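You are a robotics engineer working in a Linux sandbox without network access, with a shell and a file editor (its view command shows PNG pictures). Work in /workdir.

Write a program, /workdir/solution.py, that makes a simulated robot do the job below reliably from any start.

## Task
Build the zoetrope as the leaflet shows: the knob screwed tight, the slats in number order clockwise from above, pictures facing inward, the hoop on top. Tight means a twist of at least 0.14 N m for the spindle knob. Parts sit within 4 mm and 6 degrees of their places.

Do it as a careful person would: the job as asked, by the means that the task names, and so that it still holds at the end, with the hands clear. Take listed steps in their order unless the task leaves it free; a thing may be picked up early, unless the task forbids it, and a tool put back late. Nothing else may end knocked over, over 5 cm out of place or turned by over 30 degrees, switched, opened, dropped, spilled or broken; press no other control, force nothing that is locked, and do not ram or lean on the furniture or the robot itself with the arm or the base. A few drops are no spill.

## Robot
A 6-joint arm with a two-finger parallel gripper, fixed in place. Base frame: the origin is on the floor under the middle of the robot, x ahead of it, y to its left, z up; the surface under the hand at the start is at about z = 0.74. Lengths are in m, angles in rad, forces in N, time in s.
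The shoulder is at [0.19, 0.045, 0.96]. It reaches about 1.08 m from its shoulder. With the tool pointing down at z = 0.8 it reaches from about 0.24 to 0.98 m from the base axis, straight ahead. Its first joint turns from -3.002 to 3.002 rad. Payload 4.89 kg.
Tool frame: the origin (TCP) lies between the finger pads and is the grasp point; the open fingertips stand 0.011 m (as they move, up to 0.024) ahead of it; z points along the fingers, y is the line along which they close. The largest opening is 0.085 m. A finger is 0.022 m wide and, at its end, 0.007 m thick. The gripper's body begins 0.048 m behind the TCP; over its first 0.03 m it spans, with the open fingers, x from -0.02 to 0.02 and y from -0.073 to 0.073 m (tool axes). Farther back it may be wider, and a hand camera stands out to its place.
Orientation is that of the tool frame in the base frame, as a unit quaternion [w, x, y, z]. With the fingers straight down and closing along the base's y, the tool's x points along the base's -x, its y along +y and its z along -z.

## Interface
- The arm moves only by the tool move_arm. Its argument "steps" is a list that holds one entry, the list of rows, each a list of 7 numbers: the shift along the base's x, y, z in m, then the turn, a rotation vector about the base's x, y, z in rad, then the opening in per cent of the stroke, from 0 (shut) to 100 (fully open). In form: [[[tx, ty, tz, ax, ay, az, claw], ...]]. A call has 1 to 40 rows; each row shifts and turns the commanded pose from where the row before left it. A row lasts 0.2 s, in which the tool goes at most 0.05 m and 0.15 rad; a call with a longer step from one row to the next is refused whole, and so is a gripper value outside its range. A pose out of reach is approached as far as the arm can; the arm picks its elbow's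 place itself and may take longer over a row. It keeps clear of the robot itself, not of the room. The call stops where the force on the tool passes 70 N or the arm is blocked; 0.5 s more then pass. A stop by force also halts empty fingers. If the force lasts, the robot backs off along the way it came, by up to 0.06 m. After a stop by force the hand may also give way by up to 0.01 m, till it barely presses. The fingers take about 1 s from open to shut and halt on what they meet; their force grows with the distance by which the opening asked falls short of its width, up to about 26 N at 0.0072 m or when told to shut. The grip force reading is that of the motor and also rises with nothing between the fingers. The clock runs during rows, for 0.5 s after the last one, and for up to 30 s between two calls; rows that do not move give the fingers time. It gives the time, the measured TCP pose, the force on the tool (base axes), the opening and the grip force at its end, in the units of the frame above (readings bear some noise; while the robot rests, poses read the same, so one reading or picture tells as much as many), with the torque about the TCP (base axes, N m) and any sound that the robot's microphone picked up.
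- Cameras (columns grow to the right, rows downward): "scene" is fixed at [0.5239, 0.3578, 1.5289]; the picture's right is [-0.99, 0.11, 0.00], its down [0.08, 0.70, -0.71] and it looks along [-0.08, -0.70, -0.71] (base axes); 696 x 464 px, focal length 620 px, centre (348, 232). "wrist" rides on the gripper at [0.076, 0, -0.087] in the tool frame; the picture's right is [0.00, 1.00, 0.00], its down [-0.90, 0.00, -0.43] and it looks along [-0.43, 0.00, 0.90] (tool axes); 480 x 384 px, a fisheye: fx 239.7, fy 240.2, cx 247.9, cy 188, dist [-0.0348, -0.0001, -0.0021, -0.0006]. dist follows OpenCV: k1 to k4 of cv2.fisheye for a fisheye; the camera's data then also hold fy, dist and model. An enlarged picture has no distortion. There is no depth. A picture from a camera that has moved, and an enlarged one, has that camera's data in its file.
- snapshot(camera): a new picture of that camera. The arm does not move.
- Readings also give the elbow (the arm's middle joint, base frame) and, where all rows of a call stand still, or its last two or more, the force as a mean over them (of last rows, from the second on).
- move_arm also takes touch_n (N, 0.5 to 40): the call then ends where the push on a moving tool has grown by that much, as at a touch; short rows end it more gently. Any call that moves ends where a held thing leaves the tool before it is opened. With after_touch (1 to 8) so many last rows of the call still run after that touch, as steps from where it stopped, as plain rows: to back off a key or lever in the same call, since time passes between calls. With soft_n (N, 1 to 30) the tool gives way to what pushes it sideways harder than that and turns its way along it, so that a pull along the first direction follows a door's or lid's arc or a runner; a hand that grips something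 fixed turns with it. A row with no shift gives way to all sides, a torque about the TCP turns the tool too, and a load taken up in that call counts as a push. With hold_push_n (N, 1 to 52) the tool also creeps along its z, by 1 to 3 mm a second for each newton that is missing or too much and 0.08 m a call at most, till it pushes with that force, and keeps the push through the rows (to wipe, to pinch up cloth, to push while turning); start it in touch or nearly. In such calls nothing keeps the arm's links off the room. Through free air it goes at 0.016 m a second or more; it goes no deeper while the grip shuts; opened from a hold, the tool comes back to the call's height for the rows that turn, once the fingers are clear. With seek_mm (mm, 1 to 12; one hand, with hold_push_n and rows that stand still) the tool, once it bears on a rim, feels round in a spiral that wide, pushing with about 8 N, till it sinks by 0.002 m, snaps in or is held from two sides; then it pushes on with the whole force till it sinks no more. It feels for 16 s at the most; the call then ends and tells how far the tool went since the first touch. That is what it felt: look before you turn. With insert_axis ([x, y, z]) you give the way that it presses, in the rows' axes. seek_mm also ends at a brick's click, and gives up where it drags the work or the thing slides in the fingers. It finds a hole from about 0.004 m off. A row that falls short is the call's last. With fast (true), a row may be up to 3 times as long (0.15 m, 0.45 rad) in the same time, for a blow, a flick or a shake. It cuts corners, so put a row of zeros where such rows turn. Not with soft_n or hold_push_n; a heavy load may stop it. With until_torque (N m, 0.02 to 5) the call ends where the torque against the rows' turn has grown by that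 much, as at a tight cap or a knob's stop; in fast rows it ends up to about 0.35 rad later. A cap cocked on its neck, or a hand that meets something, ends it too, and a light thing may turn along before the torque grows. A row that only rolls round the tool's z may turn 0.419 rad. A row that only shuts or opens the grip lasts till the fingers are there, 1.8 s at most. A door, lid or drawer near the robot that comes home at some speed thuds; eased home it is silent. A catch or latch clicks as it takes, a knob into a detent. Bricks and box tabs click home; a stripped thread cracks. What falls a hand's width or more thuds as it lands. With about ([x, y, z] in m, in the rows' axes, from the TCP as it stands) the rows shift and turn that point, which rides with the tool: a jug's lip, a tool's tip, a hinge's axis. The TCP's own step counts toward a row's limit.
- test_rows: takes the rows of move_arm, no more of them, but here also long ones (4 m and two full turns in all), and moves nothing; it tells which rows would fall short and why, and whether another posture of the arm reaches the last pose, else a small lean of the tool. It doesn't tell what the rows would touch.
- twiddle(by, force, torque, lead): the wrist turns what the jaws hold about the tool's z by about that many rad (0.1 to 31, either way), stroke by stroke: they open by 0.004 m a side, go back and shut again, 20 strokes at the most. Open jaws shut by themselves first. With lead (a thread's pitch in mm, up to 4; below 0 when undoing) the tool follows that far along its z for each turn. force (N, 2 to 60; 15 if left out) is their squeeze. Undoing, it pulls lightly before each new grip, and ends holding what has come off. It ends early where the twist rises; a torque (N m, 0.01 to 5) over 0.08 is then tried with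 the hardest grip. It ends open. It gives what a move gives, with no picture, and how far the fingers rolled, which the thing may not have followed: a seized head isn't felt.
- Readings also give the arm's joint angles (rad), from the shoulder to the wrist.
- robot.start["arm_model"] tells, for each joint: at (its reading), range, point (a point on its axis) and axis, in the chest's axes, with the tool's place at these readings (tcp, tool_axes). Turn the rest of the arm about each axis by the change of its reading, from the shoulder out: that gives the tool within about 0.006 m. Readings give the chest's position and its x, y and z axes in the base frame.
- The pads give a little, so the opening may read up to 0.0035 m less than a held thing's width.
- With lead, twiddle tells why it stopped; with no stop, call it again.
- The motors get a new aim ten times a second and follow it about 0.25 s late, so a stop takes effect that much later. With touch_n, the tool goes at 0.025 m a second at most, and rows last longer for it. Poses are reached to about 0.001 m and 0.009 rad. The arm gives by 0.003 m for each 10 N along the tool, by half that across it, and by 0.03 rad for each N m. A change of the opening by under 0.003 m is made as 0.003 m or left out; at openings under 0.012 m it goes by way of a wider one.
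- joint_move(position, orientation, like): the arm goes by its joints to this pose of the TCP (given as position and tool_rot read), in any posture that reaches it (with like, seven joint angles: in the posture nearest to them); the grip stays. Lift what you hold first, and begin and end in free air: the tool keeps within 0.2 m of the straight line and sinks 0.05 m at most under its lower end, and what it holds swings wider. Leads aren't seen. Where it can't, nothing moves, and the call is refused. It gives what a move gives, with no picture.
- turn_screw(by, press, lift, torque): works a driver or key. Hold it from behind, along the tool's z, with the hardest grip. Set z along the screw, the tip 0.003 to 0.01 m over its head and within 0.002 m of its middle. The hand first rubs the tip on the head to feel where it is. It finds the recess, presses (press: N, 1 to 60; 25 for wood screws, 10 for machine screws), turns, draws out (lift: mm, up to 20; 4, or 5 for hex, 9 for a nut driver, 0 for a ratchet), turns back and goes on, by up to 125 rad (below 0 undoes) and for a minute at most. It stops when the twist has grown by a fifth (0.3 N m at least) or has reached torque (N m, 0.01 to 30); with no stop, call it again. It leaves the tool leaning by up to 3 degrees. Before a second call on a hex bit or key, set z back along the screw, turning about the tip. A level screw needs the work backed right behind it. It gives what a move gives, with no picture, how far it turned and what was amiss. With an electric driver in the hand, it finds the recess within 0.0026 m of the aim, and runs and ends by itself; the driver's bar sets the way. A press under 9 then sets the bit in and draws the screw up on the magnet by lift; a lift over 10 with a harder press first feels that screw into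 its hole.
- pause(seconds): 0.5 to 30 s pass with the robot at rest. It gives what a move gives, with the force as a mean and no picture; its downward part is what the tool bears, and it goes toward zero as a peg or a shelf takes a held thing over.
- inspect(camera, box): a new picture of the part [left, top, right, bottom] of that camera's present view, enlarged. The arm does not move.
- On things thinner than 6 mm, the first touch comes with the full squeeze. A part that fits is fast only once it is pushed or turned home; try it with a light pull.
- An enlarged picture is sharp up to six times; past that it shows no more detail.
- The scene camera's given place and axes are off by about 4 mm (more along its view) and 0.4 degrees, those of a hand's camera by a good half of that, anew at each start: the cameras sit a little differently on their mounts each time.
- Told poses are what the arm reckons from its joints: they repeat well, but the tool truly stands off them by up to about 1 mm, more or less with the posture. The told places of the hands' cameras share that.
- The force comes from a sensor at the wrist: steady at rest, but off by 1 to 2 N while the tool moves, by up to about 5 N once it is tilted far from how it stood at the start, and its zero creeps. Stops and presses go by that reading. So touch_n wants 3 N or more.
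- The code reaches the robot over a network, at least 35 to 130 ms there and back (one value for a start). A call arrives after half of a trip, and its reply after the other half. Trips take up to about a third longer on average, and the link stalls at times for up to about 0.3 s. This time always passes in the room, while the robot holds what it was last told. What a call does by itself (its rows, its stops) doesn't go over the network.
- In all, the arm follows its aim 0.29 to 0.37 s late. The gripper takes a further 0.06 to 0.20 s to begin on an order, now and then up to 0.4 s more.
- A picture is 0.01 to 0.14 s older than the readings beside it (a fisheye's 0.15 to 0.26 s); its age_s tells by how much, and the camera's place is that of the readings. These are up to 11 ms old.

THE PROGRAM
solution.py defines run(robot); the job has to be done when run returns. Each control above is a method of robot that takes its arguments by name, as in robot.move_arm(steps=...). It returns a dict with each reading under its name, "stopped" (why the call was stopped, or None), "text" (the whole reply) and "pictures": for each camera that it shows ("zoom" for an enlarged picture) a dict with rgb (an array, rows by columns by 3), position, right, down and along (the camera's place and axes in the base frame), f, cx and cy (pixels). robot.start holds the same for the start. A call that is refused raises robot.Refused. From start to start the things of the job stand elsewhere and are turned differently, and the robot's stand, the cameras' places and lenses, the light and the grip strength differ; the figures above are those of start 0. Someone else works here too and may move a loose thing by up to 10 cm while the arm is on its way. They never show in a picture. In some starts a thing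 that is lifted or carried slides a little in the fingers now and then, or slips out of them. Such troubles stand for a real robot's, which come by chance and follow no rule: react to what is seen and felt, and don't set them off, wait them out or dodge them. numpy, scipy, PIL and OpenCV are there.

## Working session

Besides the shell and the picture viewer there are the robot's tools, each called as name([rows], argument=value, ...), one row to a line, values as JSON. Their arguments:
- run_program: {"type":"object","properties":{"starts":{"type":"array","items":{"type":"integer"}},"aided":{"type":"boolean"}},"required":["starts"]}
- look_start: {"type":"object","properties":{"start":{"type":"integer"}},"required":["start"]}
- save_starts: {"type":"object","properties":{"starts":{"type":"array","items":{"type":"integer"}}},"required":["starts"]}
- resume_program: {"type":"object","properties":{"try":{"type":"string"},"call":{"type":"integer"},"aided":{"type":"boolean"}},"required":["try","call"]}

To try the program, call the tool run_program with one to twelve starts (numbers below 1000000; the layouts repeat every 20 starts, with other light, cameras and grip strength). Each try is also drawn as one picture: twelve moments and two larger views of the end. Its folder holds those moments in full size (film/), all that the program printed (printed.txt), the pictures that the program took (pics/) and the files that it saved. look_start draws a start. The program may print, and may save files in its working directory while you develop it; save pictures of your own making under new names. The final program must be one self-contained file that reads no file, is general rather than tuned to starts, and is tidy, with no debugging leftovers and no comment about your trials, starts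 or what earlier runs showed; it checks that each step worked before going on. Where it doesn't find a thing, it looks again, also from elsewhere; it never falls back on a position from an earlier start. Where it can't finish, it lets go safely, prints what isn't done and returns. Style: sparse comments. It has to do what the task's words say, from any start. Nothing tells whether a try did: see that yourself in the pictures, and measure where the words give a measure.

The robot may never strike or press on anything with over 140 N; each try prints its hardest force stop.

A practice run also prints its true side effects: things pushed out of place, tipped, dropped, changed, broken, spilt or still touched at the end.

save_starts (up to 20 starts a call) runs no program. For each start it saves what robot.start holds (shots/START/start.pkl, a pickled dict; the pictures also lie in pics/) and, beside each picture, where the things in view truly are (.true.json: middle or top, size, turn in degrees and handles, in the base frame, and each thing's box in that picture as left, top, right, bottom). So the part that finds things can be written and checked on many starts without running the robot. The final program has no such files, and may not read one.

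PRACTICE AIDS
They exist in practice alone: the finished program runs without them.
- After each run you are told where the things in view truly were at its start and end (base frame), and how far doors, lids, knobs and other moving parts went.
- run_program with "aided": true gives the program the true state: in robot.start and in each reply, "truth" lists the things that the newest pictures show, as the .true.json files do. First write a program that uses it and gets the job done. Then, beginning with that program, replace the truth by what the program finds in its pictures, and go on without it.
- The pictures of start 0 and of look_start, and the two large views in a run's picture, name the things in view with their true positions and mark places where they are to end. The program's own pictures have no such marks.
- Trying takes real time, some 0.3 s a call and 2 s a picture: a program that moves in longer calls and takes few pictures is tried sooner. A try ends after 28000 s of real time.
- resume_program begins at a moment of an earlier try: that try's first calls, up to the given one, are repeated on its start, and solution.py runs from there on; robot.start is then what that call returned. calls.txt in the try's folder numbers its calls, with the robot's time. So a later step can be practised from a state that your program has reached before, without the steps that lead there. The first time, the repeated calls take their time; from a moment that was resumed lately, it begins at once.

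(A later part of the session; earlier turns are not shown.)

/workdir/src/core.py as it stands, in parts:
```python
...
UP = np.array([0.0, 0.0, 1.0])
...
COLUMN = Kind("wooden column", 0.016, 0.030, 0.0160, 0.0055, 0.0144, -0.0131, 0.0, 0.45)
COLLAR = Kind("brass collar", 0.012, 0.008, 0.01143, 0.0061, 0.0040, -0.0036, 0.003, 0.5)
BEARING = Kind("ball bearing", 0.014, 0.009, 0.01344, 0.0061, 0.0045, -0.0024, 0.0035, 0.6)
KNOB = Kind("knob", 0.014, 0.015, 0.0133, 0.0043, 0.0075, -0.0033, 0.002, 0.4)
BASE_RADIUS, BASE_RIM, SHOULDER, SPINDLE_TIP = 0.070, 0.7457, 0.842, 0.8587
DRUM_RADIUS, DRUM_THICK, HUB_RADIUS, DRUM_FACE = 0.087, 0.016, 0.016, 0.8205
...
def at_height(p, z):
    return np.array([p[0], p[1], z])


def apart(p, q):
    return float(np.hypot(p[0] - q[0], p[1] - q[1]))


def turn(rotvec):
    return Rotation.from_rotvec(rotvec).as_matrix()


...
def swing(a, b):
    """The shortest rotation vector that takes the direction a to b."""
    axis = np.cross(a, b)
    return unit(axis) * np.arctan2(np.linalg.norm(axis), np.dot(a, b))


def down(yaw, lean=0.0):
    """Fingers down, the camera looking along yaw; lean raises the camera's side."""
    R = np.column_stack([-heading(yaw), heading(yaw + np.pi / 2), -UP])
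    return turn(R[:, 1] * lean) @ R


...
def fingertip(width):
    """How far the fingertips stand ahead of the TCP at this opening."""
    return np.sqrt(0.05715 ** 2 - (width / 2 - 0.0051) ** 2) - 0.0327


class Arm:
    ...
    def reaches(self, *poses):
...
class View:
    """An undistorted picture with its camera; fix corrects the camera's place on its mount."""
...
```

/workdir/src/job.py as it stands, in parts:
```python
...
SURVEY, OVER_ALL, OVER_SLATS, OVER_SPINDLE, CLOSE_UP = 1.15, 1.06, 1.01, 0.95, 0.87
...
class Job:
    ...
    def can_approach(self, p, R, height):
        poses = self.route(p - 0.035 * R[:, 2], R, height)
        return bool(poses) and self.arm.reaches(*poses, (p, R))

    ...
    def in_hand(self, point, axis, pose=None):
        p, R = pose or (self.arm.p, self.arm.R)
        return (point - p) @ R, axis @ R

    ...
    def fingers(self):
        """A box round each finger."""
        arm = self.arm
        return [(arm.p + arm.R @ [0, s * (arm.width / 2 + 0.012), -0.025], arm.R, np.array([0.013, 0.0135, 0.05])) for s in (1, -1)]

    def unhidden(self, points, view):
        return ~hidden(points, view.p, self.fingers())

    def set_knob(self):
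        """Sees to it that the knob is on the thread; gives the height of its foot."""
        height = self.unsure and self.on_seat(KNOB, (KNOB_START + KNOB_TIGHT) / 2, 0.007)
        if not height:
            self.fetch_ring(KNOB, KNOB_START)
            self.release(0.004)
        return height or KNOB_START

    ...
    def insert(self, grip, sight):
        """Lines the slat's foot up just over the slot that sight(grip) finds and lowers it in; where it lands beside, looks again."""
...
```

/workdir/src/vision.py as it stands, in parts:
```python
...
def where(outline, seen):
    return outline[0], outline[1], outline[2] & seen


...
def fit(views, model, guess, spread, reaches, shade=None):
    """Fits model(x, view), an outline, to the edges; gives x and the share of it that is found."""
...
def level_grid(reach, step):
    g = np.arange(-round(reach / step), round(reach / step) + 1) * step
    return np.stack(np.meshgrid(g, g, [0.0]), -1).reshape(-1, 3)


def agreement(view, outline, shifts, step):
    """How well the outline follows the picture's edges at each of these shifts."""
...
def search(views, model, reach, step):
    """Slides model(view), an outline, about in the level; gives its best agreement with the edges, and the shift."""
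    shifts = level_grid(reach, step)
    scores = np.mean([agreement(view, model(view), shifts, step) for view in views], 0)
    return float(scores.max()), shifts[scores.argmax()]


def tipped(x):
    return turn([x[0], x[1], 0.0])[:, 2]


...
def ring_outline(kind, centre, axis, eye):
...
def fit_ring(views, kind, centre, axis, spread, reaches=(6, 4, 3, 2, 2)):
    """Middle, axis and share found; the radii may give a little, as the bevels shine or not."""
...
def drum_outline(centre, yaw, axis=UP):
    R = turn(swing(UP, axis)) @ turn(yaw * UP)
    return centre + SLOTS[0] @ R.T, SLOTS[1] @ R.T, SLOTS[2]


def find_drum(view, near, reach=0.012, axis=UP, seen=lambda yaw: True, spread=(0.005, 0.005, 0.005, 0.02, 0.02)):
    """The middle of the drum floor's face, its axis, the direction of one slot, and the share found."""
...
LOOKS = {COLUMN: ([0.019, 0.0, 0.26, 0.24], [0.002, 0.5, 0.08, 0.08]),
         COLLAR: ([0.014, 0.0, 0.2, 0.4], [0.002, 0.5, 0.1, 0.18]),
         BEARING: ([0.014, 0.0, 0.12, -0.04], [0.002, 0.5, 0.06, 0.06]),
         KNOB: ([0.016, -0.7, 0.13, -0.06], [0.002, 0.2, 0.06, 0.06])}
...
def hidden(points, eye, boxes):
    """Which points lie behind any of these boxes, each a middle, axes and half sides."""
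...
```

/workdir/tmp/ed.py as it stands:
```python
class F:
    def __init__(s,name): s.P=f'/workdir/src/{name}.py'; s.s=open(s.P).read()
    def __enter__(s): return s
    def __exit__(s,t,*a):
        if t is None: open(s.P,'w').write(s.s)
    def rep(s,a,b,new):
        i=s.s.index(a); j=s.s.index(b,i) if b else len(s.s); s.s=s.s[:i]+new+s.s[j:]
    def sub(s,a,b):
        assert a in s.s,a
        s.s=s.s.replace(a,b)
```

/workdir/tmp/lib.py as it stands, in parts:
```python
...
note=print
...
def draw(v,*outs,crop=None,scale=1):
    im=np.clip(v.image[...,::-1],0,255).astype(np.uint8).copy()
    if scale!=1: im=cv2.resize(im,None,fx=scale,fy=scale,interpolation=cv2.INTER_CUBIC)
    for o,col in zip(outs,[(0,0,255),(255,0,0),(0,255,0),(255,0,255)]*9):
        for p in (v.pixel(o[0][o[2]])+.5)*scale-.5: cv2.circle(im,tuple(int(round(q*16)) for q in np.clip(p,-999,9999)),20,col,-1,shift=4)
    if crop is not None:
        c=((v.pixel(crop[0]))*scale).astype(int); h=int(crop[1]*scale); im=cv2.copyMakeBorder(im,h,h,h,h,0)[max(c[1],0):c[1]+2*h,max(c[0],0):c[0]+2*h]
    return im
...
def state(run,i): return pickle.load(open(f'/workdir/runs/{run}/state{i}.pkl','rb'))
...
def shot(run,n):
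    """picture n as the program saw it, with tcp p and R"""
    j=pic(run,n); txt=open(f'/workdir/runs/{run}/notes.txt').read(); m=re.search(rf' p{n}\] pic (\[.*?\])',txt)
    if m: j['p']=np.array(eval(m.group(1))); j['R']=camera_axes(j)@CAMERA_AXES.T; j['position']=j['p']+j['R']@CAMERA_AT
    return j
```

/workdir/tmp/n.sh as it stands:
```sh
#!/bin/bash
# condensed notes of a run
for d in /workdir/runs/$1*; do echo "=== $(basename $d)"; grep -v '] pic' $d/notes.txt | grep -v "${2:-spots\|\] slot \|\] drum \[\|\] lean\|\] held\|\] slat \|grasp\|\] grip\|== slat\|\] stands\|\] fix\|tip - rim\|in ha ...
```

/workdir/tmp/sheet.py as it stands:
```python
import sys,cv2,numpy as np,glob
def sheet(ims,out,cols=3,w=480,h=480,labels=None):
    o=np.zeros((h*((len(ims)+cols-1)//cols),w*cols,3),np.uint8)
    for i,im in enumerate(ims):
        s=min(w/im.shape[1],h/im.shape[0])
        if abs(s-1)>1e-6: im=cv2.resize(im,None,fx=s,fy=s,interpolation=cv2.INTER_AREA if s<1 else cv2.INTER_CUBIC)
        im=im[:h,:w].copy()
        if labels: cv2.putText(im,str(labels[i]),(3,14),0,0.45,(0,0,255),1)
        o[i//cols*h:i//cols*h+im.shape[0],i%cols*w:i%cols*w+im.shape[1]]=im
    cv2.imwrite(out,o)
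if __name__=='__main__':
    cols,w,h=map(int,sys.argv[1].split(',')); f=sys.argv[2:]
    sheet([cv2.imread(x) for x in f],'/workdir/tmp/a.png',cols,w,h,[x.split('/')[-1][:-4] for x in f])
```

```bash
cd /workdir
tmp/n.sh 038_start109 'zzzz\|spots' | head -60 | cut -c1-130; tmp/n.sh 038_start110 'zzzz\|spots' | tail -32 | head -14
```

```text
=== 038_start109
0,0 == finding the parts 0
16,6 drum [ 0.4391 -0.2405 0.7636] [-0.002 -0.001 1. ] 0.97
27,11 base [ 11.9 -4.1 -13. ] 1.0
27,11 tip - rim [-0.25 -0.25]
27,11 fix [ 0.001 -0.0003 -0.0009 0.0032 0.0002 0.0019] [ 0.2618 -0.4802 0.7457] [ 0.4384 -0.2388 0.
27,11 == the column 24
32,13 examine [0.8 0.24 0.21 0.25] [ 0.499 -0.44 0.7618] [-0. -0. 1.]
33,13 grasp 0.0 yaw -1.05 lean 0.0 crowd 0.0
37,13 grip 0.0313 [-0.4 -0. -0.1] [-0.4 -0.2 0.6]
42,14 in hand [ 0.5 -0. 0. ] [ 0.012 -0.001 0. ] 0.67
45,14 lower [ 0.2 -0.2 0.3] -1.6
50,15 seat [-0.4 -0.1 0.9] 0.67
50,15 == the lower collar 63
55,17 examine [0.2 0.97 0.38 0.42] [ 0.1958 -0.3698 0.7437] [ 0. -0. 1.]
56,17 grasp 0.03 yaw -2.27 lean 0.0 crowd 0.0
60,17 grip 0.024 [ 0.3 0.3 -0.6] [-0.2 0.2 0.6]
65,18 in hand [-0. -0. 0.] [-0. -0. 0.] 0.87
71,18 lower [-0.2 0.3 -0.1] -1.6
76,19 seat [ 0.3 -0.1 0.5] 0.79
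76,19 == the bearing 95
81,21 examine [0.25 0.23 0.41 0.81] [ 0.5806 -0.3299 0.7551] [-0.03 0.01 1. ]
86,23 examine [0.24 0.34 0.99 0.44] [ 0.6137 -0.4076 0.7439] [ 0. -0.01 1. ]
87,23 grasp 0.01 yaw -1.05 lean 0.0 crowd 0.0
91,23 grip 0.0275 [0.1 0.5 0.1] [-0.1 0.1 0.4]
96,24 in hand [ 0.2 -0.1 0. ] [-0.003 -0.002 0. ] 0.76
99,24 lower [-0.1 0.1 -0.5] -1.6
104,25 seat [-0.1 -0.3 -0.2] 0.78
104,25 == the drum floor 134
107,26 drum [ 0.4385 -0.2388 0.764 ] [-0. -0.003 1. ] 0.97
111,26 grip 0.0313 [0.1 0.2 0.2] [-0.4 -0. 0.5]
116,27 in hand [-0.2 -1.9 -1.2] [0.003 0.103 0.005] 0.53
117,27 ASTRAY [-0.5 -0.7 2.1] {}
120,27 lower [ -0. 5.7 -55.9] -1.3
121,27 seek [ 0.9 0.5 -7.3] [-0.9 -0.1 1.1]
122,27 lower [ 0.9 0.4 -7.4] -1.3
123,27 seek [ 1. 1.8 -6.9] [0.1 1.8 5.4]
124,27 lower [ 0.9 1.8 -7. ] -1.3
125,27 seek [ 0.7 0.6 -7. ] [-0.6 0.4 5.5]
125,27 TROUBLE it does not go home
127,27 STOPPED move_arm stopped in row 7: the held thing left the tool; the commanded pose is now th
129,27 == the drum floor 176
132,28 drum on [10.7 2.4 -3.6] [-0.005 0.01 1. ] 0.09
132,28 drum on [ 4.5 1.4 -5.2] [0.037 0.006 0.999] 0.08
135,29 base [0.7 0.8 0.6] 0.6
138,30 drum [ 0.4232 -0.254 0.7657] [-0. 0.004 1. ] 0.01
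192,43 TROUBLE the drum floor is not to be seen
193,43 == the drum floor 225
196,44 drum on [ 3.9 -4. -10. ] [0. 0.012 1. ] 0.09
196,44 drum on [ 6.1 0.8 -7.2] [-0.102 0.035 0.994] 0.07
199,45 base [0.7 0.7 0.4] 0.6
202,46 drum [ 0.4419 -0.2222 0.7656] [-0.004 -0.002 1. ] 0.01
256,59 TROUBLE the drum floor is not to be seen
257,59 == the drum floor 275
260,60 drum on [ 3.9 -4. -10.8] [-0.003 0.02 1. ] 0.12
260,60 drum on [ 5.6 1.2 -4. ] [-0.014 0.037 0.999] 0.07
263,61 base [0.7 0.7 0.4] 0.6
266,62 drum [ 0.4266 -0.2527 0.7661] [-0.001 0.003 1. ] 0.01
320,75 TROUBLE the drum floor is not to be seen
321,75 == the drum floor 324
150,31 seat [4.9 4. 3.4] 0.26
155,33 examine [0.17 0.62 0.36 0.25] [ 0.6491 -0.4375 0.7494] [ 0.43 -0.43 0.79]
156,33 grasp 0.4 yaw -0.79 lean 0.65 crowd 0.0
159,33 TROUBLE the arm finds no way there
160,33 == the upper collar 192
163,34 seat [-3.6 5.2 3.6] 0.3
166,35 seat [-4.9 -2.8 2.9] 0.3
169,36 seat [4.4 3.8 2.5] 0.26
174,38 examine [0.19 0.6 0.45 0.25] [ 0.6493 -0.4372 0.7496] [ 0.43 -0.43 0.79]
175,38 grasp 0.28 yaw -0.78 lean 0.65 crowd 0.0
178,38 TROUBLE the arm finds no way there
179,38 == the upper collar 211
182,39 seat [-3.4 5.2 3.4] 0.29
185,40 seat [-5.1 -3.1 3.6] 0.29
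```

View /workdir/runs/038_start109/film.png

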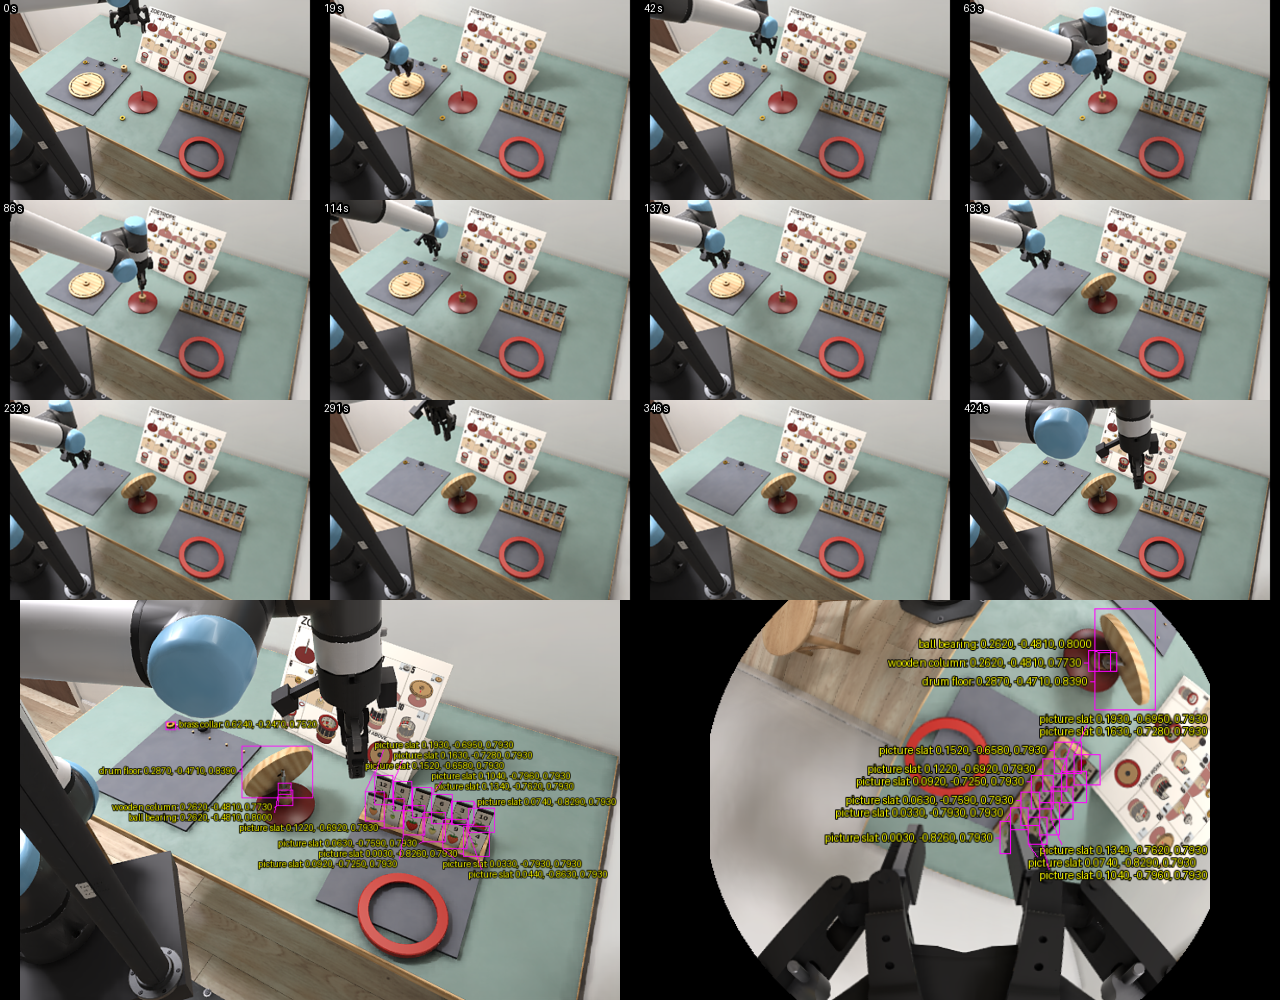

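```bash
cd /workdir && for d in runs/03[018]*; do awk -v d=$(basename $d) '/== the drum floor/{f=1} /== the upper/{f=0} f&&/in hand/{print d,$0}' $d/notes.txt | sed 's/  */ /g'; done; cat > tmp/t109.py <<'E'
from lib import *
run='038_start109'; s=state(run,4); pc=shot(run,27); v=View(pc,s['fix']); p,R=pc['p'],pc['R']
top=p+R@[0,0,0.0015+fingertip(0.032)]
fing=[(p+R@[0,s*(0.0313/2+0.012),-0.025],R,np.array([0.013,0.0135,0.05])) for s in (1,-1)]
seen=lambda yaw: ~hidden(drum_outline(top,yaw)[0],v.p,fing)
ims=[]
for spread in ((0.005,0.005,0.005,0.02,0.02),(0.001,0.001,0.001,0.01,0.01)):
    c,ax,yaw,sh=find_drum(v,top,0.006,-R[:,2],seen,spread); print((c-top)@R*1e3,ax@R,yaw,sh)
    ims.append(draw(v,where(drum_outline(c,yaw,ax),seen(yaw)),scale=1.5))
print([round(search([v], lambda _: where(drum_outline(top, yaw), seen(yaw)), 0.006, 0.002)[0],2) for yaw in np.arange(12)*np.pi/72])
cv2.imwrite('/workdir/tmp/a.png',np.hstack(ims))
E
cd tmp; python3 t109.py
```

```text
030_start65 [c122 p29] in hand [-0. 0.1 0.1] [0.001 0.002 0. ] 1.0
030_start71 [c119 p27] in hand [-0.2 -0.1 -0.2] [ 0.003 0. -0. ] 1.0
031_start60 [c152 p34] in hand [ 0.1 0.3 -0.1] [0.002 0. 0. ] 1.0
031_start66 [c154 p33] in hand [-0. -0. -0.4] [0.005 0.002 0. ] 1.0
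031_start67 [c118 p25] in hand [ 0.2 -0. -0. ] [ 0.002 0.001 -0. ] 1.0
031_start68 [c109 p24] in hand [ 0.1 0.3 -0. ] [ 0.002 -0.001 0. ] 1.0
031_start70 [c123 p25] in hand [-0. 0.3 0. ] [ 0. -0.001 -0. ] 1.0
038_start109 [c116 p27] in hand [-0.2 -1.9 -1.2] [0.003 0.103 0.005] 0.53
038_start110 [c117 p25] in hand [ 0.2 -0.1 -0.1] [ 0.001 -0.001 -0. ] 1.0
038_start114 [c111 p25] in hand [ 0. -0.2 -0.2] [0.002 0.001 0. ] 0.99
038_start115 [c121 p27] in hand [-0.2 0.1 0.3] [0. 0.001 0. ] 1.0
[-0.101  -0.3504 -0.9387] [-0.0006  0.0982 -0.9952] 0.004341000904008795 0.5379746835443038
[-0.0894 -0.4836 -0.8149] [ 0.      0.0921 -0.9958] 0.006473331992911651 0.5316455696202531
[0.25, 0.24, 0.2, 0.15, 0.11, 0.1, 0.1, 0.11, 0.13, 0.15, 0.19, 0.23]
```

View /workdir/tmp/a.png

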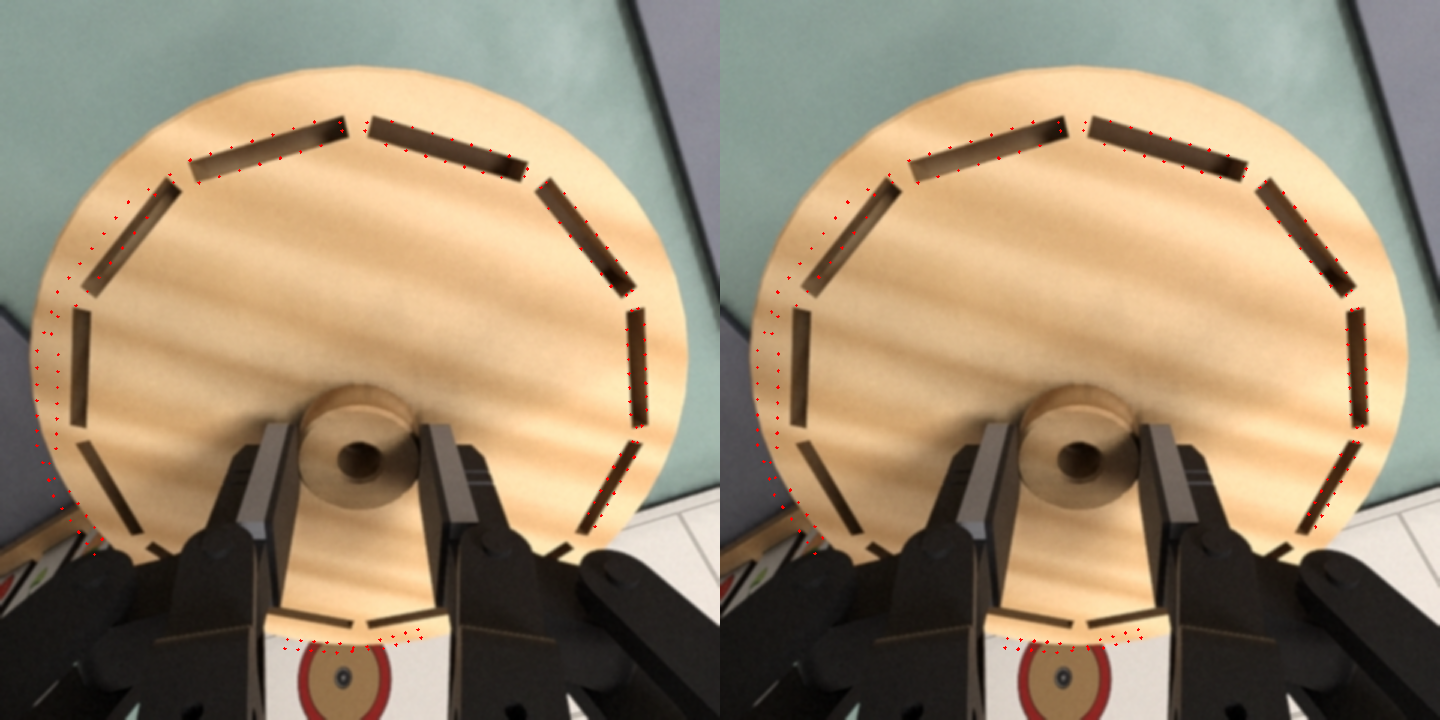

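```bash
cd /workdir
tmp/n.sh 038_start114 'zzzz\|spots' | awk '/== the upper/{f=1} /== the knob/{f=0} /== the hoop/{f=1} f'; python3 -c "
import json
for s in (10,14):
  print([(t['name'],t['centre'],t['tilt']) for t in json.load(open(f'/workdir/shots/{s}/pics/000_scene.true.json'))['things'] if 'collar' in t['name']])"
cat > tmp/tz.py <<'E'
from lib import *
K={'the column':COLUMN,'the lower collar':COLLAR,'the bearing':BEARING,'the upper collar':COLLAR,'the knob':KNOB}
out=[]
for d in sorted(glob.glob('/workdir/runs/03[018]*')):
    run=d.split('/')[-1]; s=state(run,4); kind=None
    for l in open(d+'/notes.txt'):
        m=re.search(r'== (.*) \d+',l)
        if m: kind=K.get(m.group(1))
        m=re.search(r'grasp .* lean (\S+)',l)
        if m: lean=float(m.group(1))
        m=re.search(r' p(\d+)\] in hand',l)
        if m and kind:
            pc=shot(run,int(m.group(1))); out.append((run,kind.name,lean,pc,s['fix'],s['base']))
pickle.dump(out,open('/workdir/tmp/inhand.pkl','wb')); print(len(out))
E
cd tmp; python3 tz.py
```

```text
122,26 == the upper collar 170
127,28 examine [0.25 0.96 0.38 0.48] [ 0.4981 -0.3319 0.7517] [0.01 0. 1. ]
128,28 grasp 0.0 yaw -0.87 lean 0.0 crowd 0.0
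132,28 grip 0.0 [-0.6 0.3 -0.4] [-0.7 0.7 0.4]
132,28 TROUBLE the fingers did not close on it as they should
134,28 == the upper collar 187
137,29 seat [-3.1 4.6 2.7] 0.32
140,30 seat [-4.8 -3. 2.8] 0.32
143,31 seat [-1.2 -1.6 -2.4] 0.18
148,33 examine [0.1 0.18 0.15 0.17] [ 0.524 -0.3539 0.7515] [ 0.38 -0.92 0.04]
153,35 examine [0.2 0.23 0.39 0.74] [ 0.6294 -0.3819 0.7477] [0.01 0.02 1. ]
161,38 examine [0.2 0.95 0.35 0.39] [ 0.4215 -0.2928 0.7516] [-0. -0. 1.]
162,38 grasp 0.0 yaw -1.05 lean 0.0 crowd 0.0
166,38 grip 0.0232 [-0.7 0.7 -0.5] [-0.1 0.1 0.3]
171,39 in hand [ 0.2 -0.2 0. ] [ 0.004 -0.005 0. ] 0.84
178,39 ASTRAY [-1.3 1.2 -1.1] {}
181,39 lower [ 0.4 -0. 0.3] -1.3
186,40 seat [-0.3 0.1 -0.3] 0.79
514,83 == the hoop 646
519,84 hoop [-0.0296 -0.6407 0.7619] [-0.007 -0.002 1. ] 1.0
530,84 pose -4.54 lean -0.0 crowd 0.0 [ 0.037 -0.602 0.774]
534,84 grip 0.0212 [ 1.3 -0.1 1.4] [-0.3 0.7 0.7]
535,84 STOPPED move_arm stopped in row 3: the held thing left the tool; the commanded pose is now th
535,84 TROUBLE stopped in row 3: the held thing left the tool; the commanded pose is now the measure
537,84 == the hoop 662
543,86 hoop on [ -9.2 15.4 -25.2] [-0.05 0.272 0.961] 0.16
549,87 hoop [-0.0285 -0.6396 0.762 ] [-0. 0.002 1. ] 1.0
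560,87 pose -4.54 lean -0.0 crowd 0.0 [ 0.038 -0.601 0.774]
564,87 grip 0.0212 [ 0.2 -0.2 -0.2] [-0.2 0.4 0.4]
569,88 in hand [-0.3 0.1 2.4] [-0.004 0.026 0. ] 0.72
573,88 hoop down [-0.3 0.1 0.3] [-0.3 0.5 -0.6]
581,90 hoop on [ 0. 0.9 -1. ] [-0.002 0.012 1. ] 0.82
[('brass collar', [0.672, -0.262, 0.752], 0), ('brass collar', [0.65, -0.437, 0.75], 39)]
[('brass collar', [0.601, -0.233, 0.752], 0), ('brass collar', [0.499, -0.332, 0.752], 0)]
55
```

```bash
cd /workdir
cat > tmp/tz2.py <<'E'
from lib import *
D=pickle.load(open('/workdir/tmp/inhand.pkl','rb')); KS={k.name:k for k in LOOKS}; res={}
for run,name,lean,pc,fix,base in D:
    kind=KS[name]; v=View(pc,fix); c0=at_height(base,SPINDLE_TIP+0.02+kind.height/2)
    c=c0+search([v],lambda _:ring_outline(kind,c0,UP,v.p),0.005,0.0005)[1]
    c1,a1,s1=fit_ring([v],kind,c,UP,[0.001,0.001,0.00002,0.01,0.01])
    x,sh=fit([v],lambda x,view:ring_outline(kind,x[:3],tipped(x[3:]),view.p),[*c1,0,0],[0.003,0.003,0.005,0.01,0.01],(4,3,2,2))
    res.setdefault(name,[]).append(f'{(x[2]-c0[2])*1e3:.1f}/{sh:.2f}/{s1:.2f}'+('L' if abs(lean)>.1 else ''))
for k,r in res.items(): print(k,*r)
E
cd tmp; python3 tz2.py
```

```text
wooden column -1.8/0.71/0.70 -2.2/0.72/0.68 -2.3/0.70/0.56 -1.5/0.75/0.66 -2.0/0.72/0.68 -1.5/0.70/0.61 -2.7/0.69/0.52 -1.3/0.73/0.66 -2.0/0.70/0.56 -1.8/0.75/0.75 -1.3/0.72/0.60L
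brass collar -0.3/0.88/0.90 -0.8/0.86/0.82 -1.1/0.88/0.83 -1.9/0.85/0.65 -0.5/0.87/0.90 -1.2/0.87/0.76 -0.5/0.87/0.84 -1.4/0.86/0.73 -0.3/0.83/0.85 -0.0/0.79/0.82 -1.3/0.90/0.74 -0.9/0.87/0.88 0.2/0.88/0.86 0.2/0.89/0.88L -0.9/0.87/0.83 -0.7/0.87/0.91 0.2/0.86/0.87 -0.8/0.87/0.86 -0.8/0.90/0.88 -1.2/0.84/0.83 -0.7/0.90/0.90 -0.2/0.88/0.88
ball bearing 0.7/0.75/0.77L -1.7/0.73/0.70 -1.0/0.71/0.69 0.4/0.74/0.73L -0.5/0.69/0.75L -0.9/0.75/0.74 -0.2/0.69/0.74 -0.5/0.69/0.71 -0.5/0.75/0.75 -0.9/0.70/0.73 -1.2/0.73/0.66 -0.9/0.76/0.72
knob -1.5/0.63/0.66 -0.5/0.57/0.53 -1.2/0.62/0.57 -1.4/0.56/0.54 -0.2/0.60/0.61 0.2/0.62/0.65 2.3/0.32/0.34 -1.1/0.57/0.53 -1.0/0.63/0.66 -1.2/0.62/0.69
```

```bash
cd /workdir && python3 - <<'E'
import sys; sys.path.insert(0,'tmp')
from ed import F
with F('vision') as f:
    f.sub('''def find_ring(views, kind, near, reach, floors):''','''def fit_held_ring(view, kind, centre, axis):
    """A ring in the fingers; its height is taken as known unless it has clearly slid down."""
    slides = np.vstack([level_grid(0.002, 0.0005) - z * UP for z in np.arange(13) * 0.001])
    slid = -slides[agreement(view, ring_outline(kind, centre, axis, view.p), slides, 0.0005).argmax(), 2]
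    note('slid', slid)  #DEV
    centre = centre - (slid - 0.001) * (slid > 0.0035) * UP
    centre += search([view], lambda _: ring_outline(kind, centre, axis, view.p), 0.005, 0.0005)[1]
    return fit_ring([view], kind, centre, axis, [0.001, 0.001, 0.00002, 0.01, 0.01])


def find_ring(views, kind, near, reach, floors):''')
    f.sub('''def calibrate(views, centre, yaw):''','''def fit_held_drum(view, centre, axis, pivot, boxes):
    """As find_drum, where it may have slid down in the fingers or swung about the line between them."""
    found = centre, axis, 0.0, 0.0
    for swung, slid in product((0, 0.06, -0.06, 0.12, -0.12, 0.2, -0.2), (0, 0.003, 0.006, 0.009)):
        near, leaning = centre - slid * UP, turn(swung * pivot) @ axis
        if found[3] < 0.9:
            fitted = find_drum(view, near, 0.004, leaning, lambda yaw: ~hidden(drum_outline(near, yaw, leaning)[0], view.p, boxes))
            found = max(found, fitted, key=lambda f: f[3])
    return found


def calibrate(views, centre, yaw):''')
with F('job') as f:
    f.sub('''        centre = centre + search([view], lambda _: ring_outline(kind, centre, axis, view.p), 0.005, 0.0005)[1]
        centre, seen_axis, share = fit_ring([view], kind, centre, axis, [0.001, 0.001, 0.00002, 0.01, 0.01])
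''','''        centre, seen_axis, share = fit_held_ring(view, kind, centre, axis)
''')
    f.rep('''        centre, axis, _, share = find_drum(view, foot + DRUM_THICK * axis, 0.006''','''        note('in hand', np.round((self.in_hand(centre - DRUM_THICK''','''        centre, axis, _, share = fit_held_drum(view, foot + DRUM_THICK * axis, axis, self.arm.R[:, 1], self.fingers())
''')
    f.sub('''        if share > 0.5:
            grip = self.in_hand(centre - DRUM_THICK * axis, axis)''','''        if share > 0.75:
            grip = self.in_hand(centre - DRUM_THICK * axis, axis)''')
    f.rep('''    def unhidden(self, points, view):''','''    def set_knob(self):''','')
    f.sub('''            if self.arm.reaches((at_height(p, CLOSE_UP), R), (p, R)):''','''            if self.can_approach(p, R, CLOSE_UP):''')
E
cat > tmp/tz3.py <<'E'
from lib import *
import builtins
D=pickle.load(open('/workdir/tmp/inhand.pkl','rb')); KS={k.name:k for k in LOOKS}
import lib; lib.note=lambda *a:None
for slide in (0,0.004,0.006):
  res={}
  for run,name,lean,pc,fix,base in D:
    kind=KS[name]; v=View(pc,fix); c0=at_height(base,SPINDLE_TIP+0.02+kind.height/2)
    c=c0+search([v],lambda _:ring_outline(kind,c0,UP,v.p),0.005,0.0005)[1]
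    c1,a1,s1=fit_ring([v],kind,c,UP,[0.001,0.001,0.00002,0.01,0.01])
    c2,a2,s2=fit_held_ring(v,kind,c0+slide*UP,UP)
    res.setdefault(name,[]).append(f'{apart(c1,c2)*1e3:.1f}')
  for k,r in res.items(): print(slide,k,*r)
run='038_start109'; s=state(run,4); pc=shot(run,27); v=View(pc,s['fix']); p,R=pc['p'],pc['R']
top=p+R@[0,0,0.0015+fingertip(0.032)]
fing=[(p+R@[0,s*(0.0313/2+0.012),-0.025],R,np.array([0.013,0.0135,0.05])) for s in (1,-1)]
c,ax,yaw,sh=fit_held_drum(v,top,-R[:,2],R[:,1],fing); print((c-top)@R*1e3,ax@R,sh)
E
cd tmp; python3 tz3.py
```

```text
0 wooden column 0.0 0.0 0.0 0.0 0.0 0.0 0.0 0.0 0.0 0.0 0.0
0 brass collar 0.0 0.0 0.0 0.0 0.0 0.0 0.0 0.0 0.0 0.0 0.0 0.0 0.0 0.0 0.0 0.0 0.0 0.0 0.0 0.0 0.0 0.0
0 ball bearing 0.0 0.0 0.0 0.0 0.0 0.0 0.0 0.0 0.0 0.0 0.0 0.0
0 knob 0.0 0.0 0.0 0.0 0.0 0.0 1.5 0.0 0.0 0.0
0.004 wooden column 0.9 1.8 1.3 0.8 1.5 0.0 1.3 0.0 0.8 3.7 0.6
0.004 brass collar 0.6 0.6 0.7 0.8 0.7 1.4 0.8 0.8 0.0 0.0 0.7 0.0 0.7 0.9 0.0 0.8 0.0 0.8 0.0 0.7 0.0 0.0
0.004 ball bearing 0.8 0.0 0.0 1.0 0.0 0.8 3.1 0.0 0.0 0.0 0.8 0.0
0.004 knob 0.8 0.8 0.0 0.0 0.0 0.8 1.5 0.0 0.8 0.0
0.006 wooden column 0.9 1.8 1.3 0.8 1.5 0.0 1.3 0.0 0.8 1.7 0.6
0.006 brass collar 0.6 0.6 0.7 0.8 0.7 1.4 0.8 0.8 0.0 0.0 0.7 0.0 0.7 0.9 0.0 0.8 0.0 0.8 0.0 0.7 0.0 0.0
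0.006 ball bearing 0.8 0.0 0.0 1.0 0.0 0.8 2.3 0.0 0.0 0.0 0.8 0.0
0.006 knob 0.8 0.8 0.0 0.0 0.0 0.8 1.4 0.0 0.8 0.0
[-0.1357  0.0009  7.3333] [-0.0064 -0.0006 -1.    ] 1.0
```

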